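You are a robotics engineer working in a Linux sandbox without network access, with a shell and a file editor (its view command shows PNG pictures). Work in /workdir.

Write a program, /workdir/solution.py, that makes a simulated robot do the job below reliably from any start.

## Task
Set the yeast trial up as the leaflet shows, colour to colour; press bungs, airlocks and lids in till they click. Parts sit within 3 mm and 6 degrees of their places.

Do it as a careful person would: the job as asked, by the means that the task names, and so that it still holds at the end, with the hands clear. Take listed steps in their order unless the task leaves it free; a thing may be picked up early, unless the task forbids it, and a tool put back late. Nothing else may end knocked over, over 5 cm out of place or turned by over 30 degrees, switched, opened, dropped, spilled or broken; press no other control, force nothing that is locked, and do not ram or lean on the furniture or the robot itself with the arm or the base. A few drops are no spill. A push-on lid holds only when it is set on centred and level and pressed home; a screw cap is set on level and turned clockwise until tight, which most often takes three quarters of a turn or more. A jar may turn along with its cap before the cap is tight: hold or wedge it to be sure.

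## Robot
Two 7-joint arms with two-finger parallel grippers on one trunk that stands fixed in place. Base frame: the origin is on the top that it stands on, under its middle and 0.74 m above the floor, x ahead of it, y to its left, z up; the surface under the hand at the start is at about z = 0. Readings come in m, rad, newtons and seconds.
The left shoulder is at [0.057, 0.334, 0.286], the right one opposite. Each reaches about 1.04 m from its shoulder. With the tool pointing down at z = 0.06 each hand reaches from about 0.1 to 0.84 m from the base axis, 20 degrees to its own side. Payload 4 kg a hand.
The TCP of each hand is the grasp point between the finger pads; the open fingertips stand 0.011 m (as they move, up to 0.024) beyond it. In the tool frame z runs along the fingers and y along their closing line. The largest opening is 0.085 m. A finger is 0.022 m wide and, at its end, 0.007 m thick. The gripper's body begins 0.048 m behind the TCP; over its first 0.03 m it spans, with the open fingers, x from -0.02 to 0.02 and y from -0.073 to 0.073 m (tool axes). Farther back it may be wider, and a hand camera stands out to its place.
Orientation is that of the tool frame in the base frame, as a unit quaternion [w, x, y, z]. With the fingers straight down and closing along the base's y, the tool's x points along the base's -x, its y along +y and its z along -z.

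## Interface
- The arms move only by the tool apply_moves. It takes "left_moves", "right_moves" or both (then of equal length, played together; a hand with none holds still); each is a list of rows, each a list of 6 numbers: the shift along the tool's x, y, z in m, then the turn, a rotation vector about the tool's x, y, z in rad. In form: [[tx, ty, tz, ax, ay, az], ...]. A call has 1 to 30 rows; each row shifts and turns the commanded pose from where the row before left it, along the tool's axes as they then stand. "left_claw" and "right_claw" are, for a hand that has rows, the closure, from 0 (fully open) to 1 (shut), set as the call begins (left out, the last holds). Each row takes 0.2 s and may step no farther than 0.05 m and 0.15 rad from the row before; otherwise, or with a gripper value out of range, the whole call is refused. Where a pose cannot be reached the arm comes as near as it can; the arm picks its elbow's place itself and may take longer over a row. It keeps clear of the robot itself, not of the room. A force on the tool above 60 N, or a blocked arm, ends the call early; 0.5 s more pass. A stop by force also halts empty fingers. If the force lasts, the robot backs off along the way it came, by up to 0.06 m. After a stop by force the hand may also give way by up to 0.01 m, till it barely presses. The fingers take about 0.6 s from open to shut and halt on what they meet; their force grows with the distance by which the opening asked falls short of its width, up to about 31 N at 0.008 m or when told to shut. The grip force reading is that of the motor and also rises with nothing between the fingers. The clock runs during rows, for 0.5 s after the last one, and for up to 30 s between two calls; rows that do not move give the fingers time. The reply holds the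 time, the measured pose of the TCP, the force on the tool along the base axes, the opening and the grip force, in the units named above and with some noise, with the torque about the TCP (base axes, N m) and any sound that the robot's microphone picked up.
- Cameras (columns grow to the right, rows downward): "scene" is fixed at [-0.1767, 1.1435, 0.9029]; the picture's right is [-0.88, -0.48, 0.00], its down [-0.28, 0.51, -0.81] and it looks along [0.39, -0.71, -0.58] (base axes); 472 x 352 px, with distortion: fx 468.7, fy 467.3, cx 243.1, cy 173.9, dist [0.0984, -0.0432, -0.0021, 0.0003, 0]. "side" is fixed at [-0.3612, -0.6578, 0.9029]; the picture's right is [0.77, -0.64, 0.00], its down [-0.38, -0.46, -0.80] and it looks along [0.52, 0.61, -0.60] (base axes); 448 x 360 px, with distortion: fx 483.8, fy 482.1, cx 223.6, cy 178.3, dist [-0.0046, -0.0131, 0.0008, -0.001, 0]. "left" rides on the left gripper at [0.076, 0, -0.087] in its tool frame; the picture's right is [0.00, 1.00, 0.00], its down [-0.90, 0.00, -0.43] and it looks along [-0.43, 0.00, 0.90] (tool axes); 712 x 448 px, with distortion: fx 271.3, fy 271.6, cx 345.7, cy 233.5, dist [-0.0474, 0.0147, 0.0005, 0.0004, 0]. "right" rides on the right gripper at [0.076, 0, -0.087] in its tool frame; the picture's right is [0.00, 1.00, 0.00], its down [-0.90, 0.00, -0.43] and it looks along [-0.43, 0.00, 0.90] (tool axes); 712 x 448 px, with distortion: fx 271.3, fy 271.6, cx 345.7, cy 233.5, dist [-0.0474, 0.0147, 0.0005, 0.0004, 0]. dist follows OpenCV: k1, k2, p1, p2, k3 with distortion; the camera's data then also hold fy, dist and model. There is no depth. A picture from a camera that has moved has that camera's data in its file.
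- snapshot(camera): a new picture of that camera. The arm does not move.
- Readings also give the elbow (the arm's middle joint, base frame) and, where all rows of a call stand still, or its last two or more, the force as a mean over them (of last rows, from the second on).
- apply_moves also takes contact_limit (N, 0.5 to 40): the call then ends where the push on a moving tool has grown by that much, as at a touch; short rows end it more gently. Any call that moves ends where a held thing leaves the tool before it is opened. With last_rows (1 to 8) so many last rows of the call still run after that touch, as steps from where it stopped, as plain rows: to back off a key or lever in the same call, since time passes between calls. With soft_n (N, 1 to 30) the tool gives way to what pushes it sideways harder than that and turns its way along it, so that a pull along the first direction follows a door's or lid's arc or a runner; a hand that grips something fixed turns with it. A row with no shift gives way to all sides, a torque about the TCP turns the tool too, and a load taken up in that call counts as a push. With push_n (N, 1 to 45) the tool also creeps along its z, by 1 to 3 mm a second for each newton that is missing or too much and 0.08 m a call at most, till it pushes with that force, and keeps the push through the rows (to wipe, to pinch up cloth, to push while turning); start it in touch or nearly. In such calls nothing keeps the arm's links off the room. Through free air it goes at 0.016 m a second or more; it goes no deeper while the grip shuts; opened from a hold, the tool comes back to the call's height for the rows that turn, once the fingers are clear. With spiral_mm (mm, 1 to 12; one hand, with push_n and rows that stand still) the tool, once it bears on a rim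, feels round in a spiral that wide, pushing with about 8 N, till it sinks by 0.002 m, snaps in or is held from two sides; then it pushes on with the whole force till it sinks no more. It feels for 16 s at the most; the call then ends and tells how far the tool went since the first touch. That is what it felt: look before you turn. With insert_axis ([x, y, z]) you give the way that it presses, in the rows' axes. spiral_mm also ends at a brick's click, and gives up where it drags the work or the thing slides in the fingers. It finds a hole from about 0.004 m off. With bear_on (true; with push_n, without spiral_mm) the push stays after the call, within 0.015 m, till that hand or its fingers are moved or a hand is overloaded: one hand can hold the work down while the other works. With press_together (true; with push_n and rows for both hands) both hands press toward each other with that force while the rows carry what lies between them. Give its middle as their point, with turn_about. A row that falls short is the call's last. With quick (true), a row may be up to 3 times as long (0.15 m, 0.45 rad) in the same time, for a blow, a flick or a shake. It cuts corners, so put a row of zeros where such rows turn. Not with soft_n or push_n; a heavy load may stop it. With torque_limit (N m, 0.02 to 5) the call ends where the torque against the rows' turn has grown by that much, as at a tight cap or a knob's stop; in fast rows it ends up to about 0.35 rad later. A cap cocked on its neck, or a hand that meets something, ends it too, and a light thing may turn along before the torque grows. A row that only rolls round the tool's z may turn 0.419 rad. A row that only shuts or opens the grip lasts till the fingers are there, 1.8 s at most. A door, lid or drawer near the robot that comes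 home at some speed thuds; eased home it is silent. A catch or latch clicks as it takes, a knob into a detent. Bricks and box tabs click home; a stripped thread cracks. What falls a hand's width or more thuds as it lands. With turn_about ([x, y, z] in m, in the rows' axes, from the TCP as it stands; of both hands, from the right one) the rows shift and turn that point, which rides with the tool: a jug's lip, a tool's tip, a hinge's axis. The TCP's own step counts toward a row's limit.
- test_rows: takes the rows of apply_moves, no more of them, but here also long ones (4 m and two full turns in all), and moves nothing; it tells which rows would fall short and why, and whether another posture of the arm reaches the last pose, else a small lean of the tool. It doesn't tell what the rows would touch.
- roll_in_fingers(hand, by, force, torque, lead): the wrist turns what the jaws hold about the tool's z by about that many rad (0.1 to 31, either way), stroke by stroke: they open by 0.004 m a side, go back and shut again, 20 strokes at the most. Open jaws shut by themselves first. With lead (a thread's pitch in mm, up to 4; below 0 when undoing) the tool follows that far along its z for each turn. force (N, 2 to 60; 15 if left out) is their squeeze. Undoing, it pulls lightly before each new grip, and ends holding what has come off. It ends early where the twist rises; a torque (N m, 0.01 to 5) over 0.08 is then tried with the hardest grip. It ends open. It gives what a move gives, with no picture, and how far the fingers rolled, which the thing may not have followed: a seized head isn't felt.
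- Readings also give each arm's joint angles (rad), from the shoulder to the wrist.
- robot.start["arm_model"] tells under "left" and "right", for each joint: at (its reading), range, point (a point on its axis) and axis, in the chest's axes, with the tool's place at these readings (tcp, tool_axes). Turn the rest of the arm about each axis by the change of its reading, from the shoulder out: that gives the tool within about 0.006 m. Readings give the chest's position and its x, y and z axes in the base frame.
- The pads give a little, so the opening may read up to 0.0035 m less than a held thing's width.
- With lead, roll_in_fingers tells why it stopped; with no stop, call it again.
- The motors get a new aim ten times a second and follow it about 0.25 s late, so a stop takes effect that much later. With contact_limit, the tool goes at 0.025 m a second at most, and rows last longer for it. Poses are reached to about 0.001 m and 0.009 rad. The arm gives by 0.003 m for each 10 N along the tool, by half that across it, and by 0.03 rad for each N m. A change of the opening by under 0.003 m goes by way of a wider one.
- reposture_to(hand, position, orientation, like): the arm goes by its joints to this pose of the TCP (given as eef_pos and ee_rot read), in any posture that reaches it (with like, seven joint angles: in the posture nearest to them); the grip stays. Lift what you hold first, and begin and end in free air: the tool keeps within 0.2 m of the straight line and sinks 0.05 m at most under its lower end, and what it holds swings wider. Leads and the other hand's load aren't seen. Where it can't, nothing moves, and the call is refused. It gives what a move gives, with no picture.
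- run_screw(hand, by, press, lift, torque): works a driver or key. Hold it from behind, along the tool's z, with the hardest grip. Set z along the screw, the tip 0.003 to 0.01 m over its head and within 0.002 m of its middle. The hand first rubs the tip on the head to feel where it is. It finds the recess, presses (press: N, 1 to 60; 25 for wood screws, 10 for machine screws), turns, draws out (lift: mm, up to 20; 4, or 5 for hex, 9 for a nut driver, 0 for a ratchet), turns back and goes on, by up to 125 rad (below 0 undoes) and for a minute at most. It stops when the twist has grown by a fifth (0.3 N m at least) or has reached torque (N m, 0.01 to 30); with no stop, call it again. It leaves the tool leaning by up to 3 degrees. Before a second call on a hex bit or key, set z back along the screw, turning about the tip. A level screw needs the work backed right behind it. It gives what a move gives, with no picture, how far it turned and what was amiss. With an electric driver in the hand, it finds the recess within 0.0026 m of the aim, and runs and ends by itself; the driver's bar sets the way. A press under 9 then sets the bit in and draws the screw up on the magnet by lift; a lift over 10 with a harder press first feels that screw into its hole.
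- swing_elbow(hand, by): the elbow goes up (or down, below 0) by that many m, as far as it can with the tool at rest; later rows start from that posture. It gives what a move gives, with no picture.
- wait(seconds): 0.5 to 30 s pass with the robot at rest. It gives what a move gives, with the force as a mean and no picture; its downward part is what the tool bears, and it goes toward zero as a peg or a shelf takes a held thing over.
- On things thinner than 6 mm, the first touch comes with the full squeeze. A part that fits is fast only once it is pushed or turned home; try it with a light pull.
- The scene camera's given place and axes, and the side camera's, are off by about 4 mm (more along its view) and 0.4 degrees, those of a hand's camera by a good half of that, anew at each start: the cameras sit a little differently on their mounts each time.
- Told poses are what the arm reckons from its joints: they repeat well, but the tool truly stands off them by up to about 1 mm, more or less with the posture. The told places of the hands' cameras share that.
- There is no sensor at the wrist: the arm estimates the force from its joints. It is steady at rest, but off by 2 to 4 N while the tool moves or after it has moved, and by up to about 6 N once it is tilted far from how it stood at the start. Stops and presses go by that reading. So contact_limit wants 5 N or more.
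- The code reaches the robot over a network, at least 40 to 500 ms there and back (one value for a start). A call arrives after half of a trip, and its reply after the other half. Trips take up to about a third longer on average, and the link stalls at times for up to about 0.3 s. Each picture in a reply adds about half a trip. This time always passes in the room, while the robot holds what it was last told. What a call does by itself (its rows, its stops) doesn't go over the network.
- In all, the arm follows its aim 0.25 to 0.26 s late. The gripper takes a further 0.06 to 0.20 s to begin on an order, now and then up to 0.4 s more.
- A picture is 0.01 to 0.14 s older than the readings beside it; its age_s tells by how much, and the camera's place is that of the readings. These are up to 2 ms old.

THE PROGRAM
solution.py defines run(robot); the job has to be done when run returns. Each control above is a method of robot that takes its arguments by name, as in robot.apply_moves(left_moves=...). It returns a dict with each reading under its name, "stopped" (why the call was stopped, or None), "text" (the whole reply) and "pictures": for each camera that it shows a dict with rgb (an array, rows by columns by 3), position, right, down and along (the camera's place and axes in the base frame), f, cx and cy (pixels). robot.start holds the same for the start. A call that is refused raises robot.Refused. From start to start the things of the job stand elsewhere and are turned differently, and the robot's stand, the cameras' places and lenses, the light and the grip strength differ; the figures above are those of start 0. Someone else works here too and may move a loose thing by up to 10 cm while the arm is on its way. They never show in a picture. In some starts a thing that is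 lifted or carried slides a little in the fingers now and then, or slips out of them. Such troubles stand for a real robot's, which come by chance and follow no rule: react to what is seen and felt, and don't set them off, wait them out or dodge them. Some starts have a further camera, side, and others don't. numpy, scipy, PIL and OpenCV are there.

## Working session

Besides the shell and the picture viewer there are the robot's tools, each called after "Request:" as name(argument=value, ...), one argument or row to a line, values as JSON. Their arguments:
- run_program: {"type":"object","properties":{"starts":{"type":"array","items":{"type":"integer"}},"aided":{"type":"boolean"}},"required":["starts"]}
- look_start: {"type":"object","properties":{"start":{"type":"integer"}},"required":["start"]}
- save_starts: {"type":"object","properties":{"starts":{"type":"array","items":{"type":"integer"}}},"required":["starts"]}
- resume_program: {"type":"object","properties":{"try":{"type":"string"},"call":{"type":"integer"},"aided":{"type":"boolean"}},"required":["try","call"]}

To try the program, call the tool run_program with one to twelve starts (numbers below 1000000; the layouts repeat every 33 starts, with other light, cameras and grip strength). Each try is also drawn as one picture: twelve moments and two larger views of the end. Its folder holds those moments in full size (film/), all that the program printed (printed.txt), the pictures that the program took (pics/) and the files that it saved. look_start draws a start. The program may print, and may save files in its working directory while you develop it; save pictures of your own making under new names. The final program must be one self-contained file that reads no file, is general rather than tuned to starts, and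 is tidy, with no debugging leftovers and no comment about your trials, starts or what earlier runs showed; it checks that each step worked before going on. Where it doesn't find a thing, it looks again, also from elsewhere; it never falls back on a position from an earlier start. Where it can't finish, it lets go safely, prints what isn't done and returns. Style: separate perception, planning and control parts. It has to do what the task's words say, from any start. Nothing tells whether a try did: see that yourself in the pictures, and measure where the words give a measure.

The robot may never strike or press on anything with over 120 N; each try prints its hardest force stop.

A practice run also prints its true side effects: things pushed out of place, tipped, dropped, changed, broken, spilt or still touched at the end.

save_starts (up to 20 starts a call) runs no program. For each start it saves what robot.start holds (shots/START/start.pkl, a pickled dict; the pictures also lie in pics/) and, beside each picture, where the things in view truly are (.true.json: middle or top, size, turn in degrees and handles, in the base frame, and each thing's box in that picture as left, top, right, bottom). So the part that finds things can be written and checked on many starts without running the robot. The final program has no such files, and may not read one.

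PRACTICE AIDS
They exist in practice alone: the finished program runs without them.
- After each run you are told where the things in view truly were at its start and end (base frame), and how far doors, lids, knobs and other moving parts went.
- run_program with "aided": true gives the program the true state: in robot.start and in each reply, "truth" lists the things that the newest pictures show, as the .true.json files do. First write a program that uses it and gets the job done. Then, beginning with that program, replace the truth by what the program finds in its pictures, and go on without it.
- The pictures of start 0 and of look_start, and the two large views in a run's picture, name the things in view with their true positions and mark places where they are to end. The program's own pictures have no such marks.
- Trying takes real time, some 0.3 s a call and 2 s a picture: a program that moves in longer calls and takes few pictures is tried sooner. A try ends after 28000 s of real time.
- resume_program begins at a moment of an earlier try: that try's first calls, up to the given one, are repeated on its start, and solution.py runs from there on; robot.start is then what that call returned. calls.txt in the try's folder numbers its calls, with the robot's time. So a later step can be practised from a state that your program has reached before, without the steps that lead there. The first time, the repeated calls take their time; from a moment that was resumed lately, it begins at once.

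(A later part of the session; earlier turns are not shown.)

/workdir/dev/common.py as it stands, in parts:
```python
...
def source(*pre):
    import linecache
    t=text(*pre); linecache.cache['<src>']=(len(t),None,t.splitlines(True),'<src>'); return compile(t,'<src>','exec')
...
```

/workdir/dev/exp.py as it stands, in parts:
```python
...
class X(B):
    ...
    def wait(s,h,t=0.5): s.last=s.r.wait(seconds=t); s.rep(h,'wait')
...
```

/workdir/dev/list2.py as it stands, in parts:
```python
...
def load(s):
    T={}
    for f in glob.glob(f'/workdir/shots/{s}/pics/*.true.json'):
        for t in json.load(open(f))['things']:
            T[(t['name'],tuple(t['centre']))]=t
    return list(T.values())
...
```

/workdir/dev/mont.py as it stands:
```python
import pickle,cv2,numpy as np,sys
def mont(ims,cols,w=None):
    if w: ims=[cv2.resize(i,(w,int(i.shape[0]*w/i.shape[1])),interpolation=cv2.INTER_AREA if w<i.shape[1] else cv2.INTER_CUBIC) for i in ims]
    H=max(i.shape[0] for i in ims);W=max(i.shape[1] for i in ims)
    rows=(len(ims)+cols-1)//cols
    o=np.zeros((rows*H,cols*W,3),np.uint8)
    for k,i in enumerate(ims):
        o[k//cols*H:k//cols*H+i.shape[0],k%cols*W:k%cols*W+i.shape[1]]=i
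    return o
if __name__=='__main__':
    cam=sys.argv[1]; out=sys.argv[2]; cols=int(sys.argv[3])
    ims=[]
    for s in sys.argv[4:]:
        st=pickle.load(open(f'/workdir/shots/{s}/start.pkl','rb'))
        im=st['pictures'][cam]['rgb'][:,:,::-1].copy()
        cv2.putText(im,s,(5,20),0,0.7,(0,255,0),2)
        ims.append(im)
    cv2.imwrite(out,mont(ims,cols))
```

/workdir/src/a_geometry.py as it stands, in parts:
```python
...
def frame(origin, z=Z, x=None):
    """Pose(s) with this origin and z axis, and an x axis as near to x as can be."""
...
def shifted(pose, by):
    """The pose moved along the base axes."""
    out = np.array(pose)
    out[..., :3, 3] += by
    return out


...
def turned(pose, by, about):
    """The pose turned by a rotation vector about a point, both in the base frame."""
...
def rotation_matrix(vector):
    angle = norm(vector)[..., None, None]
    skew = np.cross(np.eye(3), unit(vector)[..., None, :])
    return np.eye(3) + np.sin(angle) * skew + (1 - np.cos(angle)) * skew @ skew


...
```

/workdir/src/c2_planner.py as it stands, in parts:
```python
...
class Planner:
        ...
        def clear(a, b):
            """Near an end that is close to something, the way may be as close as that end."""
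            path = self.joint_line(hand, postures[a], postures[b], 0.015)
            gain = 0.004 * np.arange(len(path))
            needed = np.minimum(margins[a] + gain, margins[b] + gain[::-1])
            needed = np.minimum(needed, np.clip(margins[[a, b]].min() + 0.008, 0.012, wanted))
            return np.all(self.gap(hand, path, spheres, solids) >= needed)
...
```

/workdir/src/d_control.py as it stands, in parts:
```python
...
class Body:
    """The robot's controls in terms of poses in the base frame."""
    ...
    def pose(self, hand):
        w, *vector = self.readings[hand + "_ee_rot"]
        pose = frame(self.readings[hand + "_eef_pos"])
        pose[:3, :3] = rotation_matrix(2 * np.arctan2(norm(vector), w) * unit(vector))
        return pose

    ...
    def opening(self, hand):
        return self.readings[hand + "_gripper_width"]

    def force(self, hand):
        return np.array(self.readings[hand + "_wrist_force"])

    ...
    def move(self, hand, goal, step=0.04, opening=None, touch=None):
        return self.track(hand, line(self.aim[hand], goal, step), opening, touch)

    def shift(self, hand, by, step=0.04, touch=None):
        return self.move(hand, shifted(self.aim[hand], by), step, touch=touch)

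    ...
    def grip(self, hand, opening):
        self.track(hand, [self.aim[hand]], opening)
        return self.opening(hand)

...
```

```bash
cd /workdir; grep -n "== y-bung" -A62 runs/015_start1/log.txt | cut -c1-170 | grep -v "refit" | head -120 | cut -d- -f2- | awk 'NR<=22 || NR>=40' ; grep -n "== y-airlock" -m1 -A32 runs/015_start1/log.txt | cut -c1-170
```

```text
bung right FIT yellow c0.0 phi0 h43 lean0 w27 [283.3, 273.2, 27.0] cpu19
 200.4 #122   grip 26.5
 201.8 #124   hand y-bung s0.65 d [0.3, -0.2, -0.9] -0.2deg err[-1.1, 0.7, 1.4] tilt0/0
 205.1 #126   hand y-bung s0.60 d [0.1, -0.0, -0.3] -0.4deg err[0.8, 0.5, 0.6] tilt0/1
 206.2 #128   hand y-bung s0.64 d [-0.0, -0.0, 0.1] 0.2deg err[0.1, 1.4, 0.7] tilt1/1
 206.2 #128   stack y-bottle 2 s0.57 top [350.9, -119.9, 155.0] err[-0.5, 0.1, -0.5] tilt0/0
 207.5 #130   hand y-bung s0.65 d [-0.3, 0.0, 0.3] -0.1deg err[-0.4, 0.8, 0.3] tilt1/1
 207.5 #130   stack y-bottle 3 s0.58 top [351.0, -119.5, 155.0] err[-0.5, 0.1, -0.5] tilt1/0
 210.5 #133   steady [-0.1, -0.2, 0.3]
 212.1 #135    heard: snap
 213.7 #135   pressed h 0.6 lag [4.6] [[-5.0, -1.0, 9.0]]
 214.4 #136   insert y-bung True off [0.1, 0.3, 0.6] F [-3.0, 2.0, -2.0]
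 217.2 #139   stack y-bung 1 s0.80 top [350.1, -120.3, 169.3] err[0.1, 0.6, 0.3] tilt0/0
 217.2 #139 == r-bung right FIT red c0.0 phi0 h43 lean0 w27 [269.9, 15.3, 27.0] cpu21
 226.9 #146   grip 26.9
 228.4 #148   hand r-bung s0.67 d [-0.1, -0.0, -0.7] -0.3deg err[0.1, 1.0, 0.7] tilt0/0
 230.6 #150   hand r-bung s0.65 d [0.1, 0.0, -0.0] 0.0deg err[0.1, 0.6, 1.1] tilt0/1
 231.8 #152   hand r-bung s0.65 d [-0.0, -0.0, 0.0] 0.1deg err[0.0, 0.3, 0.5] tilt1/1
 231.8 #152   stack r-bottle 2 s0.58 top [348.8, -28.6, 155.1] err[-0.3, 0.8, -0.4] tilt0/0
 233.0 #154   hand r-bung s0.63 d [0.1, -0.0, -0.3] -0.3deg err[-0.0, 1.0, 0.6] tilt0/1
 233.0 #154   stack r-bottle 3 s0.56 top [349.1, -27.9, 155.1] err[-0.3, 1.0, -0.4] tilt0/0
 235.9 #157   steady [-0.2, -0.0, 0.3]
 278.3 #189 == y-airlock right FIT yellow c2.8 phi75 h77 lean21 w32 [196.4, -140.9, 28.0] cpu27
 301.6 #198   grip 31.6
 302.9 #200   hand y-airlock s0.76 d [-0.7, -0.4, 1.2] -0.7deg err[-0.8, -0.1, -0.1] tilt89/90
 311.4 #201   reposture right True
 312.4 #203   hand y-airlock s0.57 d [-0.1, -0.1, 0.3] -0.0deg err[0.3, 0.5, 0.1] tilt0/1
 313.7 #205   hand y-airlock s0.57 d [0.0, -0.0, -0.0] 0.1deg err[-0.3, 1.4, 0.2] tilt0/1
 313.7 #205   stack y-bung 2 s0.66 top [350.9, -121.5, 169.5] err[0.9, -0.5, 0.5] tilt0/0
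 315.2 #207   hand y-airlock s0.58 d [0.0, -0.0, -0.0] 0.0deg err[-0.4, 1.9, 0.6] tilt0/0
 315.2 #207   stack y-bung 3 s0.67 top [350.9, -121.7, 169.6] err[0.9, -0.7, 0.6] tilt0/0
 316.7 #208   steady [-0.3, -0.2, 0.1]
 318.2 #210    heard: snap, pop
 320.2 #210   pressed h -0.4 lag [2.4] [[2.0, 1.0, 5.0]]
 321.0 #211   insert y-airlock False off [-0.7, -0.0, -0.2] F [3.0, 2.0, -0.0]
 322.8 #213   hand y-airlock s0.42 d [0.0, -0.3, 0.6] -0.5deg err[0.0, 0.5, 0.7] tilt0/1
 322.8 #213   stack y-bung 1 s0.05 top [350.9, -121.7, 169.6] err[-0.1, 1.3, -54.4] tilt0/1
 323.9 #215   hand y-airlock s0.42 d [-0.0, -0.0, -0.0] -0.1deg err[0.3, 0.9, 0.4] tilt0/0
98: 278.3 #189 == y-airlock right FIT yellow c2.8 phi75 h77 lean21 w32 [196.4, -140.9, 28.0] cpu27
99- 294.7 #193   refit y-airlock True err[-2.6, -0.8, -0.0] tilt90/90
100- 296.3 #195   refit y-airlock True err[0.2, 0.5, -0.0] tilt90/90
101- 301.6 #198   grip 31.6
102- 302.9 #200   hand y-airlock s0.76 d [-0.7, -0.4, 1.2] -0.7deg err[-0.8, -0.1, -0.1] tilt89/90
103- 311.4 #201   reposture right True
104- 312.4 #203   hand y-airlock s0.57 d [-0.1, -0.1, 0.3] -0.0deg err[0.3, 0.5, 0.1] tilt0/1
105- 313.7 #205   hand y-airlock s0.57 d [0.0, -0.0, -0.0] 0.1deg err[-0.3, 1.4, 0.2] tilt0/1
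106- 313.7 #205   stack y-bung 2 s0.66 top [350.9, -121.5, 169.5] err[0.9, -0.5, 0.5] tilt0/0
107- 315.2 #207   hand y-airlock s0.58 d [0.0, -0.0, -0.0] 0.0deg err[-0.4, 1.9, 0.6] tilt0/0
108- 315.2 #207   stack y-bung 3 s0.67 top [350.9, -121.7, 169.6] err[0.9, -0.7, 0.6] tilt0/0
109- 316.7 #208   steady [-0.3, -0.2, 0.1]
110- 318.2 #210    heard: snap, pop
111- 320.2 #210   pressed h -0.4 lag [2.4] [[2.0, 1.0, 5.0]]
112- 321.0 #211   insert y-airlock False off [-0.7, -0.0, -0.2] F [3.0, 2.0, -0.0]
113- 322.8 #213   hand y-airlock s0.42 d [0.0, -0.3, 0.6] -0.5deg err[0.0, 0.5, 0.7] tilt0/1
114- 322.8 #213   stack y-bung 1 s0.05 top [350.9, -121.7, 169.6] err[-0.1, 1.3, -54.4] tilt0/1
115- 323.9 #215   hand y-airlock s0.42 d [-0.0, -0.0, -0.0] -0.1deg err[0.3, 0.9, 0.4] tilt0/0
116- 323.9 #215   stack y-bung 2 s0.04 top [350.9, -121.7, 169.6] err[0.9, 1.3, -37.4] tilt0/0
117- 328.5 #220   steady [-0.2, -0.3, -0.4]
118- 334.2 #224   pressed h -1.1 lag [5.4] [[2.0, 1.0, 12.0]]
119- 335.0 #225   insert y-airlock False off [-0.0, 0.3, -0.8] F [2.0, 2.0, 0.0]
120- 336.8 #227   hand y-airlock s0.41 d [0.0, -0.3, -0.2] 0.2deg err[0.1, 1.0, -0.0] tilt0/0
121- 336.8 #227   stack y-bung 1 s0.06 top [350.9, -121.7, 169.6] err[0.9, 2.3, -55.4] tilt0/0
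122- 337.9 #229   hand y-airlock s0.42 d [0.1, -0.0, -0.1] 0.1deg err[0.4, 1.1, 0.0] tilt0/0
123- 337.9 #229   stack y-bung 2 s0.05 top [350.9, -121.7, 169.6] err[0.9, 2.3, -38.4] tilt0/0
124- 342.5 #234   steady [0.5, 0.1, -0.1]
125- 348.2 #238   pressed h -1.0 lag [6.2] [[1.0, 1.0, 13.0]]
126- 349.0 #239   insert y-airlock False off [0.7, -0.2, -0.1] F [1.0, 0.0, -2.0]
127- 350.8 #241   hand y-airlock s0.44 d [0.1, -0.3, -0.7] 0.8deg err[0.1, 0.7, 0.7] tilt1/1
128- 350.8 #241   stack y-bung 1 s0.05 top [350.9, -121.7, 169.6] err[0.9, 2.3, -55.4] tilt0/1
129- 352.0 #243   hand y-airlock s0.44 d [0.0, -0.0, -0.1] -0.0deg err[0.5, 1.1, -0.2] tilt0/0
130- 352.0 #243   stack y-bung 2 s0.05 top [350.9, -121.7, 169.6] err[0.9, 2.3, -38.4] tilt0/0
```

```bash
cd /workdir; grep -h "heard\|STOP\|SETB\|==" runs/015_start1/log.txt | cut -c1-120 | head -30; echo; grep -h "heard\|STOP\|SETB\|==\|pressed" runs/015_start6/log.txt | cut -c1-120 | head -36;  grep  "== y-airlock" -m1 -A18 runs/015_start6/log.txt | cut -c1-170
```

```text
  63.6 #32 == y-bottle right FIT yellow c0.0 phi0 h140 lean0 w32 [256.0, 133.1, 79.4] cpu10
 112.4 #61 == r-bottle left FIT red c0.0 phi0 h140 lean0 w32 [488.4, 268.2, 67.6] cpu13
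 147.3 #87 == b-bottle right FIT blue c0.0 phi0 h140 lean0 w32 [167.8, 101.6, 79.5] cpu16
 184.1 #111   STOPPED apply_moves stopped in row 4 (right hand): the force on the tool changed by as much as was asked; 
 188.8 #115 == y-bung right FIT yellow c0.0 phi0 h43 lean0 w27 [283.3, 273.2, 27.0] cpu19
 212.1 #135    heard: snap
 217.2 #139 == r-bung right FIT red c0.0 phi0 h43 lean0 w27 [269.9, 15.3, 27.0] cpu21
 237.5 #159    heard: snap
 242.9 #163 == b-bung left FIT blue c0.0 phi0 h43 lean0 w27 [390.6, 349.9, 15.0] cpu23
 273.0 #185    heard: snap
 278.3 #189 == y-airlock right FIT yellow c2.8 phi75 h77 lean21 w32 [196.4, -140.9, 28.0] cpu27
 318.2 #210    heard: snap, pop
 412.6 #303   STOPPED apply_moves stopped in row 5 (right hand): the force on the tool changed by as much as was asked; 
 416.6 #306 SETBACK the airlock won't go in []
 431.4 #314 == y-airlock left FIT yellow c1.5 phi60 h55 lean27 w32 [183.0, -117.2, 29.5] cpu33
 573.0 #436 SETBACK the airlock won't go in []
 588.8 #444 == y-airlock left FIT yellow c1.4 phi60 h81 lean27 w32 [179.3, -117.8, 28.8] cpu39
 695.0 #545   STOPPED apply_moves stopped in row 6 (left hand): the force on the tool changed by as much as was asked; t
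 713.1 #562 SETBACK the airlock won't go in []
 727.5 #569 == y-airlock left FIT yellow c1.4 phi60 h81 lean27 w32 [178.6, -118.0, 29.2] cpu44
 855.1 #691 SETBACK the airlock won't go in []
 867.6 #698 == y-airlock left FIT yellow c1.5 phi60 h81 lean27 w32 [180.5, -118.6, 29.6] cpu48
 973.8 #799   STOPPED apply_moves stopped in row 6 (left hand): the force on the tool changed by as much as was asked; t
 992.7 #816 SETBACK the airlock won't go in []
1004.0 #823 == y-airlock left FIT yellow c1.5 phi60 h55 lean27 w32 [179.3, -118.1, 29.2] cpu53
1130.8 #940 SETBACK the airlock won't go in []
1148.6 #948 == y-airlock left FIT yellow c0.4 phi60 h55 lean22 w32 [181.8, -122.3, 28.6] cpu59
1272.4 #1063 SETBACK the airlock won't go in []
1284.9 #1068   STOPPED apply_moves stopped in row 6 (left hand): the force on the tool changed by as much as was asked; 

 194.9 #87 == y-bottle left FIT yellow c0.0 phi-0 h140 lean0 w32 [292.8, 472.1, 79.3] cpu17
 232.6 #112   pressed h -2.0 lag [1.0] [[-1.0, -1.0, 1.0]]
 236.3 #116 == r-bottle left FIT red c0.3 phi30 h142 lean30 w32 [201.0, 408.1, 79.4] cpu20
 266.0 #139   STOPPED apply_moves stopped in row 6 (left hand): the force on the tool changed by as much as was asked; t
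 268.1 #139   pressed h 0.3 lag [0.0] [[-1.0, 1.0, -5.0]]
 271.8 #143 == b-bottle right FIT blue c0.0 phi0 h140 lean0 w32 [238.8, 197.9, 79.6] cpu23
 306.1 #167   STOPPED apply_moves stopped in row 6 (right hand): the force on the tool changed by as much as was asked; 
 308.1 #167   pressed h -0.6 lag [0.0] [[-0.0, -0.0, 0.0]]
 311.7 #171 == y-bung right FIT yellow c0.0 phi0 h43 lean0 w27 [173.0, 134.7, 27.0] cpu26
 334.9 #193    heard: snap
 336.6 #193   pressed h 1.5 lag [4.0] [[-0.0, 0.0, 8.0]]
 340.1 #197 == r-bung left FIT red c0.0 phi0 h43 lean0 w27 [378.0, 401.5, 27.0] cpu28
 370.4 #220    heard: snap
 372.0 #220   pressed h 1.4 lag [4.1] [[1.0, -1.0, 10.0]]
 376.3 #224 == b-bung left FIT blue c0.2 phi15 h45 lean15 w27 [321.9, 389.5, 27.0] cpu31
 402.2 #246    heard: snap
 403.8 #246   pressed h 0.9 lag [4.4] [[-2.0, 1.0, 8.0]]
 407.5 #250 == y-airlock left FIT yellow c1.7 phi75 h51 lean15 w32 [446.6, -238.1, 27.9] cpu32
 443.2 #275    heard: snap, pop
 445.3 #275   pressed h -0.3 lag [2.6] [[2.0, 1.0, 6.0]]
 459.5 #288   pressed h -0.4 lag [6.3] [[-1.0, -1.0, 14.0]]
 471.2 #298   pressed h -0.4 lag [6.6] [[-1.0, -1.0, 15.0]]
 486.4 #312   pressed h -0.5 lag [7.4] [[3.0, 1.0, 14.0]]
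 501.8 #326   pressed h -0.5 lag [8.1] [[2.0, -1.0, 17.0]]
 517.1 #340   pressed h -0.7 lag [7.3] [[-2.0, 0.0, 14.0]]
 532.5 #354   pressed h -0.6 lag [7.7] [[-1.0, -2.0, 15.0]]
 540.7 #363   STOPPED apply_moves stopped in row 5 (left hand): the force on the tool changed by as much as was asked; t
 542.3 #363   pressed h 15.4 lag [0.0] [[-0.0, 0.0, -0.0]]
 544.6 #366 SETBACK the airlock won't go in []
 562.4 #374 == y-airlock right FIT yellow c0.4 phi60 h55 lean24 w32 [194.1, 132.7, 30.0] cpu39
 602.0 #397   pressed h -0.7 lag [7.0] [[-2.0, 2.0, 14.0]]
 615.4 #409   pressed h -0.6 lag [6.3] [[0.0, 2.0, 12.0]]
 630.6 #423   pressed h -0.7 lag [6.3] [[-2.0, 1.0, 13.0]]
 645.7 #437   pressed h -0.6 lag [5.8] [[-1.0, 2.0, 11.0]]
 661.0 #451   pressed h -0.8 lag [5.4] [[-1.0, -1.0, 12.0]]
 676.4 #465   pressed h -0.7 lag [5.7] [[-0.0, 2.0, 11.0]]
 407.5 #250 == y-airlock left FIT yellow c1.7 phi75 h51 lean15 w32 [446.6, -238.1, 27.9] cpu32
 414.3 #251   reposture left True
 415.4 #253   refit y-airlock True err[2.4, -3.3, -0.0] tilt90/92
 417.2 #255   refit y-airlock True err[0.3, -0.9, -0.0] tilt90/92
 422.6 #258   grip 31.6
 424.1 #260   hand y-airlock s0.76 d [0.1, -0.4, -0.5] 1.3deg err[0.1, 0.1, -0.7] tilt91/91
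 432.2 #262   reposture left True
 433.3 #264   hand y-airlock s0.65 d [0.0, -0.1, -0.0] -0.1deg err[0.2, 0.3, 0.6] tilt0/0
 435.3 #266   hand y-airlock s0.63 d [0.0, 0.0, 0.0] -0.1deg err[0.5, 0.5, -0.0] tilt0/0
 435.3 #266   stack y-bung 2 s0.64 top [348.1, 128.2, 169.5] err[-0.9, -0.9, 0.5] tilt0/0
 436.9 #268   hand y-airlock s0.65 d [0.0, 0.0, -0.1] 0.1deg err[0.5, 0.7, 0.4] tilt0/0
 436.9 #268   stack y-bung 3 s0.65 top [348.2, 128.2, 169.5] err[-0.9, -0.8, 0.5] tilt0/0
 441.8 #273   steady [0.3, -0.0, -0.5]
 443.2 #275    heard: snap, pop
 445.3 #275   pressed h -0.3 lag [2.6] [[2.0, 1.0, 6.0]]
 446.1 #276   insert y-airlock False off [0.6, 1.7, -0.2] F [2.0, 0.0, 3.0]
 448.0 #278   hand y-airlock s0.45 d [0.1, 0.0, -0.1] 0.1deg err[0.6, 0.9, 0.5] tilt0/0
 448.0 #278   stack y-bung 1 s0.13 top [348.2, 128.2, 169.5] err[1.1, 0.2, -53.5] tilt0/0
 449.3 #280   hand y-airlock s0.43 d [0.1, 0.0, -0.1] 0.2deg err[-0.1, -0.2, 0.1] tilt0/0
```

```bash
cd /workdir; grep -c "snap" runs/0{0,10,11}*/printed.txt | grep -v ":0"; grep -n "pop" runs/0{0,10,11}*/printed.txt | cut -c1-260 | head
```

```text
runs/003_start0/printed.txt:3
runs/004_start0/printed.txt:15
runs/005_start6/printed.txt:1
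runs/006_start6/printed.txt:1
runs/007_start6/printed.txt:1
runs/008_start6/printed.txt:2
runs/005_start6/printed.txt:81:go 1 rows 1.9s 86.1 left [0.3511, 0.0396, 0.179] F [0.2, 0.4, 1.8] w 0.0269 29.0 stop stopped in row 1 (left hand): the force on the tool passed its limit at 63 N (the readings are from after the stop); the commanded pose is now 
runs/008_start6/printed.txt:43:mv5 err [ -1.1   0.3 -20.7] [ 7.  6. -0.] 176.7 right [0.3487, 0.0304, 0.2203] F [0.8, -0.5, 8.0] w 0.0311 28.2 stop None ['the right tool went since the first touch: [-0.0004, -0.0006, -0.0009]', 'heard: snap, pop', 'stops so fa
runs/008_start6/printed.txt:69:heard: snap, pop
runs/009_start6/printed.txt:12:mv6 err [0.1 0.4 7.9] [0. 0. 0.] 191.5 right [0.3535, 0.0405, 0.2632] F [-1.2, -0.4, 2.5] w 0.0375 28.4 stop stopped in row 5 (right hand): the force on the tool changed by as much as was asked; the commanded pose now lies on the
```

```bash
cd /workdir; sed -n 76,86p runs/005_start6/printed.txt | cut -c1-420; echo; grep -n -B7 -A2 "snap" runs/006_start6/printed.txt runs/007_start6/printed.txt -h | cut -c1-330; echo; sed -n 36,46p runs/008_start6/printed.txt | cut -c1-330; echo; grep -h "snap" runs/004_start0/printed.txt | cut -c1-200 | head -20
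```

```text
    TRUE blue bung [0.35, 0.039, 0.154] 0 -104.0 [0.139, 0.169]
go 1 rows 2.3s 84.3 left [0.3503, 0.0395, 0.1788] F [-6.1, 2.1, 41.0] w 0.0269 29.0 stop None []
    TRUE blue bung [0.351, 0.039, 0.154] 0 -104.0 [0.139, 0.169]
go 1 rows 2.8s 85.2 left [0.3505, 0.0394, 0.1788] F [-7.5, 2.3, 57.0] w 0.0269 28.6 stop None []
    TRUE blue bung [0.351, 0.039, 0.154] 0 -104.0 [0.139, 0.169]
go 1 rows 1.9s 86.1 left [0.3511, 0.0396, 0.179] F [0.2, 0.4, 1.8] w 0.0269 29.0 stop stopped in row 1 (left hand): the force on the tool passed its limit at 63 N (the readings are from after the stop); the commanded pose is now the measured one ['heard: pop', 'stops so far: 1, the hardest at 63 N', 'stopped in row 1 (left hand): the force on the tool passed its limit at 63 N (the readings are from after the stop); t
    TRUE blue bung [0.351, 0.039, 0.154] 0 -104.0 [0.139, 0.169]
claw 87.6 left [0.351, 0.0395, 0.1785] F [2.0, -0.1, 0.8] w 0.0507 0.0 stop None ['stops so far: 1, the hardest at 63 N']
go 2 rows 1.4s 88.7 left [0.3501, 0.0398, 0.2202] F [1.0, 0.4, -0.6] w 0.0507 0.0 stop None ['stops so far: 1, the hardest at 63 N']
    TRUE blue-labelled trial bottle [0.351, 0.039, 0.088] 0 9.0 [0.02, 0.155]
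    TRUE blue bung [0.351, 0.039, 0.154] 0 -104.0 [0.139, 0.169]

55-    TRUE blue-footed airlock [0.349, 0.039, 0.2] 2 149.0 [0.155, 0.245]
56-mv1 err [ 0.5  0.2 -0.1] [ 1. -0. -3.] 135.4 right [0.3467, 0.0288, 0.2245] F [1.4, 1.1, -0.6] w 0.0316 28.2 stop None ['stops so far: 1, the hardest at 67 N']
57-    TRUE blue-footed airlock [0.349, 0.04, 0.197] 2 149.0 [0.153, 0.242]
58-mv1 err [0.7 0.2 0.1] [ 0. -1. -5.] 136.3 right [0.3469, 0.0288, 0.2227] F [1.1, 0.8, -0.6] w 0.0316 28.2 stop None ['stops so far: 1, the hardest at 67 N']
59-    TRUE blue-footed airlock [0.349, 0.04, 0.196] 2 149.0 [0.151, 0.24]
60-mv1 err [0.3 0.3 0.7] [ 2. -3. -4.] 137.3 right [0.3465, 0.0289, 0.2213] F [1.5, 1.0, 0.7] w 0.0316 29.1 stop None ['stops so far: 1, the hardest at 67 N']
61-    TRUE blue-footed airlock [0.349, 0.04, 0.194] 2 149.0 [0.149, 0.239]
62:mv1 err [0.5 0.4 1.5] [ 7. -3. -4.] 138.1 right [0.3467, 0.029, 0.2201] F [1.9, 1.7, 3.0] w 0.0316 28.9 stop None ['heard: snap', 'stops so far: 1, the hardest at 67 N']
63-    TRUE blue-footed airlock [0.349, 0.04, 0.193] 2 149.0 [0.148, 0.238]
64-claw 139.6 right [0.3461, 0.0284, 0.2186] F [1.2, 0.5, -0.1] w 0.0557 0.0 stop None ['stops so far: 1, the hardest at 67 N']
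--
47-    TRUE blue airlock lid [0.349, 0.038, 0.236] 0 38.0 [0.23, 0.243]
48-mv1 err [-0.6  0.3  1.1] [ 1.  4. -1.] 188.4 right [0.3494, 0.0393, 0.2551] F [-1.4, 0.2, 2.9] w 0.0375 28.6 stop None ['stops so far: 1, the hardest at 67 N']
49-    TRUE blue airlock lid [0.349, 0.038, 0.235] 0 38.0 [0.228, 0.241]
50-mv1 err [-0.4  0.2  3. ] [ 3.  6. -0.] 189.2 right [0.3496, 0.0392, 0.255] F [-2.0, 0.5, 6.5] w 0.0375 28.5 stop None ['stops so far: 1, the hardest at 67 N']
51-    TRUE blue airlock lid [0.35, 0.038, 0.235] 0 38.0 [0.228, 0.241]
52-mv1 err [0.1 0.6 4.9] [ 6.  3. -1.] 190.1 right [0.3501, 0.0396, 0.2549] F [-1.9, -0.6, 9.6] w 0.0375 28.9 stop None ['stops so far: 1, the hardest at 67 N']
53-    TRUE blue airlock lid [0.35, 0.039, 0.235] 0 38.0 [0.228, 0.241]
54:mv1 err [0.2 0.7 5.9] [ 6.  6. -1.] 190.9 right [0.3502, 0.0397, 0.2539] F [-2.9, -0.3, 11.9] w 0.0375 28.8 stop None ['heard: snap', 'stops so far: 1, the hardest at 67 N']
55-    TRUE blue airlock lid [0.35, 0.039, 0.234] 0 39.0 [0.227, 0.24]
56-claw 192.6 right [0.3499, 0.0397, 0.2538] F [-1.2, 0.1, 0.8] w 0.0557 0.0 stop None ['stops so far: 1, the hardest at 67 N']

offset [0, -0.0015] [ 0.    -0.001  0.062]
mv7 err [ 0.   0.7 -0.2] [ 3. -3. -1.] 155.7 right [0.3478, 0.0273, 0.2298] F [0.8, 1.6, 0.0] w 0.0316 29.2 stop None ['stops so far: 1, the hardest at 67 N']
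    TRUE blue bung [0.35, 0.038, 0.154] 1 -105.0 [0.139, 0.169]
    TRUE blue-footed airlock [0.35, 0.038, 0.203] 2 149.0 [0.158, 0.247]
[0.06, 0.21, 0.38]
mv1 err [0.2 0.7 0.1] [ 2. -2.  1.] 157.4 right [0.35, 0.0308, 0.2431] F [0.6, -0.6, -1.1] w 0.0316 29.2 stop None ['stops so far: 1, the hardest at 67 N']
mv1 err [-0.2  0.6 -0.4] [ 2. -2.  1.] 158.3 right [0.3496, 0.0307, 0.2406] F [0.5, 0.3, -1.2] w 0.0316 28.6 stop None ['stops so far: 1, the hardest at 67 N']
mv5 err [ -1.1   0.3 -20.7] [ 7.  6. -0.] 176.7 right [0.3487, 0.0304, 0.2203] F [0.8, -0.5, 8.0] w 0.0311 28.2 stop None ['the right tool went since the first touch: [-0.0004, -0.0006, -0.0009]', 'heard: snap, pop', 'stops so far: 1, the hardest at 67 N']
    TRUE blue bung [0.351, 0.041, 0.154] 1 -104.0 [0.139, 0.17]
    TRUE blue-footed airlock [0.351, 0.042, 0.193] 1 151.0 [0.149, 0.238]
time_s: 176.7

snap left 2.35
snap left 1.34
snap right 1.23
snap left 1.69
snap left 1.85
snap left 1.15
snap right 1.62
snap left 1.14
snap right 1.05
snap left 1.43
snap right 1.08
snap left 1.05
snap right 1.0
snap left 1.36
snap right 1.03
```

```bash
cd /workdir; cat > dev/x.py <<'E'
import sys,os
os.environ['OPENBLAS_NUM_THREADS']='1'
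sys.path.insert(0,'/workdir/dev')
from common import *
exec(source())
def mm(v): return (np.array(v)*1000).round(1).tolist()
def loadall(path):
    f=open(path,'rb'); out=[]
    while True:
        try: out.append(pickle.load(f))
        except EOFError: return out
def commanded(run,n,hand):
    """commanded pose after call n"""
    aim=None
    for i,name,k,rep in loadall(glob.glob(f'/workdir/runs/{run}*')[0]+'/calls.pkl'):
        if i>n: break
        P=Body.pose(type('B',(),dict(readings=rep))(),hand)
        if aim is None or rep['stopped']: aim=P
        elif name=='reposture_to' and k['hand']==hand: aim=Body.pose(type('B',(),dict(readings={hand+'_ee_rot':k['orientation'],hand+'_eef_pos':k['position']}))(),hand)
        elif hand+'_moves' in k:
            for r in k[hand+'_moves']:
                D=frame(r[:3]); D[:3,:3]=rotation_matrix(np.array(r[3:])); aim=aim@D
    return aim
class Ex:
    def __init__(s,robot,run,n,hand):
        s.b=Body(robot); s.h=hand; s.b.aim[hand]=commanded(run,n,hand); s.p0=s.b.pose(hand); s.r=robot
    def say(s,tag=''):
        b,h=s.b,s.h; print(tag,'p',mm(b.pose(h)[:3,3]-s.p0[:3,3]),'lag',mm(b.pose(h)[:3,3]-b.aim[h][:3,3]),'F',b.force(h).round(0).tolist(),'M',b.readings[h+'_moment'],mm(b.opening(h)),b.sounds or '',(b.readings['stopped'] or '')[:70]); b.sounds.clear()
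    def sh(s,by,step=.002,touch=None,tag=''): s.b.shift(s.h,np.array(by)/1000,step,touch); s.say(tag)
    def truth(s,*words):
        T=s.r.snapshot(camera=s.h)['truth']
        print('   ',[(t['name'][:10],mm(t['centre']),t['tilt']) for t in T if any(w in t['name'] for w in words) and t['centre'][2]>.06])
E
cat > solution.py <<'E'
exec(open('/workdir/dev/x.py').read())
def run(robot):
    e=Ex(robot,'015_start1',208,'right'); e.say(); e.truth('yellow')
    e.sh([0,0,-8]); e.sh([0,0,-8]); e.truth('yellow'); e.sh([0,0,-3],.001)
    for k in range(9): e.sh([0,0,-1])
    e.truth('yellow')
    for k in range(4): e.sh([0,0,4])
    e.truth('yellow')
E
```

```text
(no output)
```

Request:
resume_program(
  try="015_start1",
  call=208,
  aided=true,
)

```text
start 1: the program ran to its end; ended at 334 s after 20 calls; force stops 0; side effects: trial lock yellow is still touched; picture: runs/016_start1/film.png
truly, at the start (base frame, m): red-labelled trial bottle middle [0.488, 0.268, 0.068], turned 103.0 degrees; airlock bell middle [0.476, -0.523, 0.018], turned -33.0 degrees; yellow-labelled trial bottle middle [0.256, 0.133, 0.08], turned 82.0 degrees; airlock bell middle [0.275, -0.371, 0.03], turned 47.0 degrees; blue-labelled trial bottle middle [0.168, 0.102, 0.08], turned 105.0 degrees; airlock bell middle [0.439, -0.317, 0.03], turned -28.0 degrees; red bung middle [0.27, 0.015, 0.027], turned 9.0 degrees; red-footed airlock middle [0.344, -0.354, 0.028], turned -128.0 degrees; red airlock lid middle [0.231, -0.201, 0.019], turned 52.0 degrees; yellow bung middle [0.283, 0.273, 0.027], turned -99.0 degrees; yellow-footed airlock middle [0.197, -0.141, 0.028], turned 23.0 degrees; yellow airlock lid middle [0.433, -0.417, 0.019], turned -53.0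 degrees; blue bung middle [0.39, 0.35, 0.015], turned 123.0 degrees; blue-footed airlock middle [0.209, -0.528, 0.028], turned 170.0 degrees; blue airlock lid middle [0.171, -0.293, 0.019], turned 50.0 degrees; yeast trial leaflet middle [0.584, -0.127, 0.233], turned -88.0 degrees
truly, at the end (base frame, m): red-labelled trial bottle middle [0.349, -0.029, 0.088], turned 58.0 degrees; airlock bell middle [0.476, -0.523, 0.018], turned -33.0 degrees; yellow-labelled trial bottle middle [0.351, -0.121, 0.088], turned 53.0 degrees; airlock bell middle [0.275, -0.371, 0.03], turned 47.0 degrees; blue-labelled trial bottle middle [0.349, -0.211, 0.088], turned 45.0 degrees; airlock bell middle [0.439, -0.317, 0.03], turned -28.0 degrees; red bung middle [0.349, -0.029, 0.154], turned 39.0 degrees; red-footed airlock middle [0.346, -0.352, 0.028], turned -128.0 degrees; red airlock lid middle [0.231, -0.201, 0.019], turned 52.0 degrees; yellow bung middle [0.351, -0.123, 0.167], turned -130.0 degrees; yellow-footed airlock middle [0.351, -0.123, 0.206], turned -159.0 degrees; yellow airlock lid middle [0.433, -0.417, 0.019], turned -53.0 degrees; blue bung middle [0.349, -0.211, 0.154], turned 64.0 degrees; blue-footed airlock middle [0.212, -0.528, 0.028], turned 170.0 degrees; blue airlock lid middle [0.171, -0.293, 0.019], turned 50.0 degrees; bottle holder middle [0.35, -0.12, 0.031], turned -90.0 degrees
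truly, parts that move: door lever turns from 0 (shut) to 40 (open) degrees: -0 at the start, -0 to -0 on the way, -0 at the end
 p [0.0, 0.0, 0.0] lag [-0.3, -0.1, 0.2] F [1.0, 1.0, -2.0] M [0.06, 0.01, 0.07] 31.6  
    [('yellow-lab', [350.0, -121.0, 88.0], 0), ('yellow bun', [350.0, -121.0, 154.0], 0), ('yellow-foo', [351.0, -123.0, 217.0], 1)]
 p [-0.5, 0.7, -7.6] lag [-0.8, 0.6, 0.6] F [1.0, 0.0, -1.0] M [0.22, 0.07, -0.02] 31.6  
 p [-0.3, 0.1, -15.7] lag [-0.6, -0.0, 0.5] F [1.0, 3.0, -1.0] M [-0.09, -0.03, 0.14] 31.6  
    [('yellow-lab', [350.0, -121.0, 88.0], 0), ('yellow bun', [350.0, -122.0, 154.0], 0), ('yellow-foo', [350.0, -123.0, 202.0], 0)]
 p [-0.1, 0.3, -18.2] lag [-0.4, 0.2, 1.0] F [2.0, 1.0, -0.0] M [-0.17, -0.01, 0.12] 31.6  
 p [0.1, 0.5, -19.4] lag [-0.2, 0.4, 0.8] F [2.0, 2.0, -1.0] M [-0.23, -0.05, 0.27] 31.6  
 p [-0.2, 0.7, -20.6] lag [-0.5, 0.6, 0.6] F [2.0, 1.0, -2.0] M [-0.02, -0.05, 0.14] 31.6  
 p [0.0, -0.5, -21.3] lag [-0.3, -0.6, 0.9] F [2.0, 3.0, -2.0] M [-0.05, 0.08, 0.28] 31.6  
 p [-0.3, 0.2, -22.7] lag [-0.6, 0.1, 0.5] F [2.0, 2.0, -2.0] M [-0.09, 0.07, 0.29] 31.6  
 p [-0.1, 0.3, -23.4] lag [-0.4, 0.2, 0.8] F [1.0, 2.0, 0.0] M [-0.08, -0.03, 0.11] 31.6  
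 p [-0.2, 0.5, -23.8] lag [-0.5, 0.4, 1.4] F [2.0, 1.0, 3.0] M [-0.19, -0.1, 0.14] 31.6  
 p [-0.4, 0.9, -24.4] lag [-0.7, 0.8, 1.8] F [1.0, 2.0, 5.0] M [-0.38, -0.05, 0.16] 31.6 ['snap'] 
 p [0.0, 0.6, -24.7] lag [-0.3, 0.5, 2.5] F [1.0, 2.0, 6.0] M [-0.4, -0.01, 0.16] 31.6 ['pop'] 
 p [-0.6, 0.6, -24.8] lag [-0.9, 0.5, 3.4] F [-0.0, 0.0, 8.0] M [-0.26, -0.04, -0.21] 31.6  
    [('yellow-lab', [350.0, -121.0, 87.0], 0), ('yellow bun', [350.0, -122.0, 154.0], 1), ('yellow-foo', [350.0, -122.0, 193.0], 1)]
 p [-0.4, 0.6, -24.1] lag [-0.7, 0.5, 0.1] F [-0.0, -0.0, -3.0] M [0.0, 0.04, -0.2] 31.6  
 p [-0.3, -0.5, -19.9] lag [-0.6, -0.6, 0.3] F [1.0, 1.0, -3.0] M [0.02, -0.05, 0.04] 31.6  
 p [-0.1, -0.3, -15.2] lag [-0.4, -0.4, 1.0] F [0.0, 2.0, -2.0] M [-0.12, -0.03, -0.08] 31.6  
 p [0.2, -0.6, -11.4] lag [-0.1, -0.7, 0.8] F [0.0, 1.0, -3.0] M [-0.04, -0.13, -0.1] 31.6  
    [('yellow-lab', [351.0, -121.0, 88.0], 0), ('yellow bun', [351.0, -123.0, 167.0], 0), ('yellow-foo', [351.0, -123.0, 206.0], 0)]
```

```bash
cd /workdir; cat > solution.py <<'E'
exec(open('/workdir/dev/x.py').read())
def run(robot):
    e=Ex(robot,'015_start1',136,'right'); b=e.b; h='right'; print(e.p0[:3,:3].round(2).tolist()); e.say()
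    home=b.aim[h].copy()
    e.sh([0,0,10],.004,tag='lift'); e.truth('yellow'); e.sh([0,0,-10],.004)
    def until(f,n,tag):
        for k in range(n):
            b.move(h,f(k+1)); p='pop' in b.sounds
            if p or k%2: e.say(f'{tag}{k+1}')
            if p: break
        e.truth('yellow'); b.move(h,home); e.say('back')
    def press():
        e.sh([0,0,-5],.002,tag='press'); 
        b.move(h,home); b.sounds.clear()
    until(lambda k:turned(home,0.006*k*home[:3,0],home[:3,3]),14,'tiltx'); press()
    e.sh([0,0,25],.005,tag='out'); e.truth('yellow'); e.sh([0,0,-25],.004); press()
    until(lambda k:shifted(home,0.001*k*home[:3,1]),12,'shifty'); press()
    b.grip(h,.05); b.grip(h,0); press()
E
```

```text
(no output)
```

Request:
resume_program(
  try="015_start1",
  call=136,
  aided=true,
)

```text
start 1: the program ran to its end; ended at 254 s after 46 calls; force stops 0; side effects: trial bung yellow is still touched; picture: runs/017_start1/film.png
truly, at the start (base frame, m): red-labelled trial bottle middle [0.488, 0.268, 0.068], turned 103.0 degrees; airlock bell middle [0.476, -0.523, 0.018], turned -33.0 degrees; yellow-labelled trial bottle middle [0.256, 0.133, 0.08], turned 82.0 degrees; airlock bell middle [0.275, -0.371, 0.03], turned 47.0 degrees; blue-labelled trial bottle middle [0.168, 0.102, 0.08], turned 105.0 degrees; airlock bell middle [0.439, -0.317, 0.03], turned -28.0 degrees; red bung middle [0.27, 0.015, 0.027], turned 9.0 degrees; red-footed airlock middle [0.344, -0.354, 0.028], turned -128.0 degrees; red airlock lid middle [0.231, -0.201, 0.019], turned 52.0 degrees; yellow bung middle [0.283, 0.273, 0.027], turned -99.0 degrees; yellow-footed airlock middle [0.197, -0.141, 0.028], turned 23.0 degrees; yellow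 airlock lid middle [0.433, -0.417, 0.019], turned -53.0 degrees; blue bung middle [0.39, 0.35, 0.015], turned 123.0 degrees; blue-footed airlock middle [0.209, -0.528, 0.028], turned 170.0 degrees; blue airlock lid middle [0.171, -0.293, 0.019], turned 50.0 degrees; yeast trial leaflet middle [0.584, -0.127, 0.233], turned -88.0 degrees
truly, at the end (base frame, m): red-labelled trial bottle middle [0.349, -0.029, 0.088], turned 57.0 degrees; airlock bell middle [0.476, -0.523, 0.018], turned -33.0 degrees; yellow-labelled trial bottle middle [0.35, -0.12, 0.088], turned 49.0 degrees; airlock bell middle [0.275, -0.371, 0.03], turned 47.0 degrees; blue-labelled trial bottle middle [0.349, -0.211, 0.088], turned 45.0 degrees; airlock bell middle [0.439, -0.317, 0.03], turned -28.0 degrees; red bung middle [0.27, 0.015, 0.027], turned 9.0 degrees; red-footed airlock middle [0.346, -0.352, 0.028], turned -128.0 degrees; red airlock lid middle [0.231, -0.201, 0.019], turned 52.0 degrees; yellow bung middle [0.351, -0.12, 0.154], turned -134.0 degrees; yellow-footed airlock middle [0.199, -0.14, 0.028], turned 23.0 degrees; yellow airlock lid middle [0.433, -0.417, 0.019], turned -53.0 degrees; blue bung middle [0.39, 0.35, 0.015], turned 123.0 degrees; blue-footed airlock middle [0.212, -0.528, 0.028], turned 170.0 degrees; blue airlock lid middle [0.171, -0.293, 0.019], turned 50.0 degrees; bottle holder middle [0.35, -0.12, 0.031], turned -90.0 degrees
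truly, parts that move: door lever turns from 0 (shut) to 40 (open) degrees: -0 at the start, -0 to -0 on the way, -0 at the end
 M [0.0, -0.03, -0.05] 26.5  
    [('yellow-lab', [351.0, -120.0, 98.0], 0), ('yellow bun', [351.0, -120.0, 165.0], 0)]
 p [-0.4, 0.0, 0.0] lag [-0.3, -0.3, -0.0] F [-0.0, 0.0, -1.0] M [-0.13, -0.07, 0.15] 26.5  
tiltx2 p [-0.2, -0.2, 0.4] lag [-0.1, -0.5, 0.4] F [-1.0, 2.0, -3.0] M [-0.49, -0.29, 0.13] 26.5  
tiltx4 p [-0.3, -0.3, 0.6] lag [-0.2, -0.6, 0.6] F [0.0, -1.0, -4.0] M [-0.4, -0.27, 0.05] 26.5  
tiltx6 p [0.7, 0.2, 0.8] lag [0.8, -0.1, 0.8] F [-2.0, -0.0, -3.0] M [-0.4, -0.46, 0.01] 26.5  
tiltx8 p [0.3, -0.1, 0.8] lag [0.4, -0.4, 0.8] F [-2.0, 1.0, -5.0] M [-0.45, -0.39, 0.09] 26.5  
tiltx10 p [0.5, -0.7, 0.8] lag [0.6, -1.0, 0.8] F [-0.0, 0.0, -5.0] M [-0.56, -0.35, 0.06] 26.5  
tiltx12 p [-0.2, -0.5, 1.0] lag [-0.1, -0.8, 1.0] F [-1.0, -2.0, -4.0] M [-0.36, -0.38, 0.13] 26.1  
tiltx14 p [0.3, -0.5, 1.1] lag [0.4, -0.8, 1.1] F [0.0, -1.0, -3.0] M [-0.25, -0.32, 0.16] 26.1  
    [('yellow-lab', [350.0, -119.0, 88.0], 1), ('yellow bun', [351.0, -120.0, 155.0], 1)]
back p [-0.7, 0.5, 0.8] lag [-0.6, 0.2, 0.8] F [-2.0, 4.0, -3.0] M [-0.14, -0.13, 0.18] 26.1  
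press p [0.1, 0.6, 0.9] lag [0.2, 0.3, 5.9] F [-3.0, -1.0, 9.0] M [0.11, -0.15, 0.16] 26.1  
out p [0.6, -0.1, 25.7] lag [0.7, -0.4, 0.7] F [-3.0, 2.0, -4.0] M [0.07, -0.22, -0.12] 26.1  
    [('yellow-lab', [351.0, -121.0, 113.0], 0), ('yellow bun', [352.0, -120.0, 179.0], 0)]
 p [0.1, -0.1, 0.8] lag [0.2, -0.4, 0.8] F [-2.0, 2.0, 2.0] M [-0.37, -0.23, 0.03] 26.1  
press p [0.2, 0.0, 0.7] lag [0.3, -0.3, 5.7] F [-4.0, -1.0, 12.0] M [-0.34, -0.1, -0.02] 26.1  
shifty2 p [0.6, -1.1, 0.9] lag [-0.7, 0.1, 0.9] F [-5.0, 3.0, 1.0] M [-0.34, -0.12, 0.03] 26.1  
shifty4 p [1.8, -1.7, 0.9] lag [-0.9, 0.9, 0.8] F [-5.0, 2.0, -2.0] M [0.07, -0.07, 0.01] 26.1  
shifty6 p [3.4, -2.7, 1.2] lag [-0.7, 1.3, 1.1] F [-5.0, 3.0, 0.0] M [0.0, -0.04, -0.01] 26.1  
shifty8 p [4.5, -4.5, 1.2] lag [-1.0, 0.9, 1.1] F [-5.0, 5.0, -1.0] M [-0.07, 0.01, 0.01] 26.1  
shifty10 p [6.3, -5.4, 1.7] lag [-0.7, 1.4, 1.5] F [-5.0, 4.0, 2.0] M [-0.02, 0.12, 0.04] 26.1  
shifty12 p [6.9, -6.4, 1.7] lag [-1.5, 1.8, 1.5] F [-5.0, 4.0, 1.0] M [0.06, 0.23, 0.01] 26.1  
    [('yellow-lab', [354.0, -123.0, 89.0], 4), ('yellow bun', [357.0, -126.0, 155.0], 4)]
back p [0.0, -0.5, 0.4] lag [0.1, -0.8, 0.4] F [3.0, -2.0, 2.0] M [0.08, 0.22, -0.01] 26.1  
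press p [0.3, 0.5, 0.3] lag [0.4, 0.2, 5.3] F [-2.0, 1.0, 12.0] M [-0.29, -0.04, 0.0] 26.1  
press p [0.2, 0.7, 0.1] lag [0.3, 0.4, 5.1] F [-2.0, 1.0, 10.0] M [-0.23, 0.05, -0.16] 26.1
```

```bash
cd /workdir; cat > solution.py <<'E'
exec(open('/workdir/dev/x.py').read())
def run(robot):
    e=Ex(robot,'015_start1',208,'right'); b=e.b; h='right'; print(e.p0[:3,:3].T.round(2).tolist(),mm(e.p0[:3,3]))
    def step(f,n,tag,word):
        for k in range(n):
            f(k); p=word in b.sounds or 'pop' in b.sounds
            if p or k==n-1: e.say(f'{tag}{k+1}')
            if p: return True
    b.shift(h,[0,0,-.021],.002); step(lambda k:b.shift(h,[0,0,-.0007]),12,'in','snap')
    b.grip(h,.045); e.say('open'); e.truth('yellow'); robot.wait(seconds=1)
    b.shift(h,[0,0,.002]); b.grip(h,0); e.say('shut'); e.truth('yellow')
    e.sh([0,0,6],tag='lift'); e.truth('yellow'); e.sh([0,0,-6]); home=b.aim[h].copy(); ax=np.array([.350,-.122,.15])
    if step(lambda k:b.shift(h,[0,0,-.001]),8,'press','pop'): return e.truth('yellow')
    low=b.aim[h].copy()
    if step(lambda k:b.move(h,turned(low,0.01*(k+1)*Z,ax)),8,'twist','pop'): return e.truth('yellow')
    b.move(h,low)
    if step(lambda k:b.shift(h,[0,.0007,0]),8,'side','pop'): return e.truth('yellow')
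E
```

```text
(no output)
```

Request:
resume_program(
  try="015_start1",
  call=208,
  aided=true,
)

```text
start 1: the program ran to its end; ended at 338 s after 24 calls; force stops 0; side effects: trial lock yellow is still touched; picture: runs/018_start1/film.png
truly, at the start (base frame, m): red-labelled trial bottle middle [0.488, 0.268, 0.068], turned 103.0 degrees; airlock bell middle [0.476, -0.523, 0.018], turned -33.0 degrees; yellow-labelled trial bottle middle [0.256, 0.133, 0.08], turned 82.0 degrees; airlock bell middle [0.275, -0.371, 0.03], turned 47.0 degrees; blue-labelled trial bottle middle [0.168, 0.102, 0.08], turned 105.0 degrees; airlock bell middle [0.439, -0.317, 0.03], turned -28.0 degrees; red bung middle [0.27, 0.015, 0.027], turned 9.0 degrees; red-footed airlock middle [0.344, -0.354, 0.028], turned -128.0 degrees; red airlock lid middle [0.231, -0.201, 0.019], turned 52.0 degrees; yellow bung middle [0.283, 0.273, 0.027], turned -99.0 degrees; yellow-footed airlock middle [0.197, -0.141, 0.028], turned 23.0 degrees; yellow airlock lid middle [0.433, -0.417, 0.019], turned -53.0 degrees; blue bung middle [0.39, 0.35, 0.015], turned 123.0 degrees; blue-footed airlock middle [0.209, -0.528, 0.028], turned 170.0 degrees; blue airlock lid middle [0.171, -0.293, 0.019], turned 50.0 degrees; yeast trial leaflet middle [0.584, -0.127, 0.233], turned -88.0 degrees
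truly, at the end (base frame, m): red-labelled trial bottle middle [0.349, -0.029, 0.088], turned 58.0 degrees; airlock bell middle [0.476, -0.523, 0.018], turned -33.0 degrees; yellow-labelled trial bottle middle [0.351, -0.12, 0.087], turned 53.0 degrees; airlock bell middle [0.275, -0.371, 0.03], turned 47.0 degrees; blue-labelled trial bottle middle [0.349, -0.211, 0.088], turned 45.0 degrees; red bung middle [0.349, -0.029, 0.154], turned 39.0 degrees; red-footed airlock middle [0.346, -0.352, 0.028], turned -128.0 degrees; red airlock lid middle [0.231, -0.201, 0.019], turned 52.0 degrees; yellow bung middle [0.351, -0.12, 0.154], turned -130.0 degrees; yellow-footed airlock middle [0.35, -0.12, 0.193], turned -159.0 degrees; yellow airlock lid middle [0.433, -0.417, 0.019], turned -53.0 degrees; blue bung middle [0.349, -0.211, 0.154], turned 64.0 degrees; blue-footed airlock middle [0.212, -0.528, 0.028], turned 170.0 degrees; blue airlock lid middle [0.171, -0.293, 0.019], turned 50.0 degrees; bottle holder middle [0.35, -0.12, 0.031], turned -90.0 degrees; yeast trial leaflet middle [0.584, -0.127, 0.233], turned -88.0 degrees
[[0.06, -0.26, -0.96], [-0.97, -0.26, 0.01], [-0.25, 0.93, -0.27]] [356.2, -143.2, 250.1]
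in7 p [0.1, 0.4, -24.3] lag [-0.2, 0.3, 1.8] F [2.0, 0.0, 3.0] M [0.07, -0.21, 0.02] 31.6 ['snap'] 
open p [0.0, 0.4, -24.3] lag [-0.3, 0.3, 1.8] F [1.0, 0.0, 1.0] M [-0.3, -0.33, 0.0] 44.9  
    [('yellow-lab', [351.0, -121.0, 88.0], 0), ('yellow bun', [351.0, -121.0, 154.0], 0), ('yellow-foo', [351.0, -121.0, 193.0], 0)]
shut p [-0.4, -0.1, -23.3] lag [-0.7, -0.2, 0.8] F [1.0, -1.0, -2.0] M [-0.01, -0.22, -0.19] 31.6  
    [('yellow-lab', [350.0, -121.0, 88.0], 0), ('yellow bun', [350.0, -121.0, 154.0], 0), ('yellow-foo', [350.0, -121.0, 193.0], 0)]
lift p [0.0, 0.3, -19.0] lag [-0.3, 0.2, -0.9] F [2.0, 1.0, -6.0] M [0.12, -0.13, 0.0] 31.6  
    [('yellow-lab', [351.0, -121.0, 92.0], 0), ('yellow bun', [351.0, -120.0, 158.0], 0), ('yellow-foo', [350.0, -120.0, 197.0], 0)]
 p [0.1, 0.5, -23.4] lag [-0.2, 0.4, 0.7] F [1.0, 0.0, -3.0] M [-0.01, -0.34, 0.02] 31.6  
press6 p [-0.2, 0.4, -24.2] lag [-0.5, 0.3, 5.9] F [4.0, -1.0, 14.0] M [0.38, -0.03, 0.13] 31.6 ['pop'] 
    [('yellow-lab', [351.0, -120.0, 87.0], 0), ('yellow bun', [351.0, -120.0, 154.0], 0), ('yellow-foo', [350.0, -120.0, 193.0], 0)]
```

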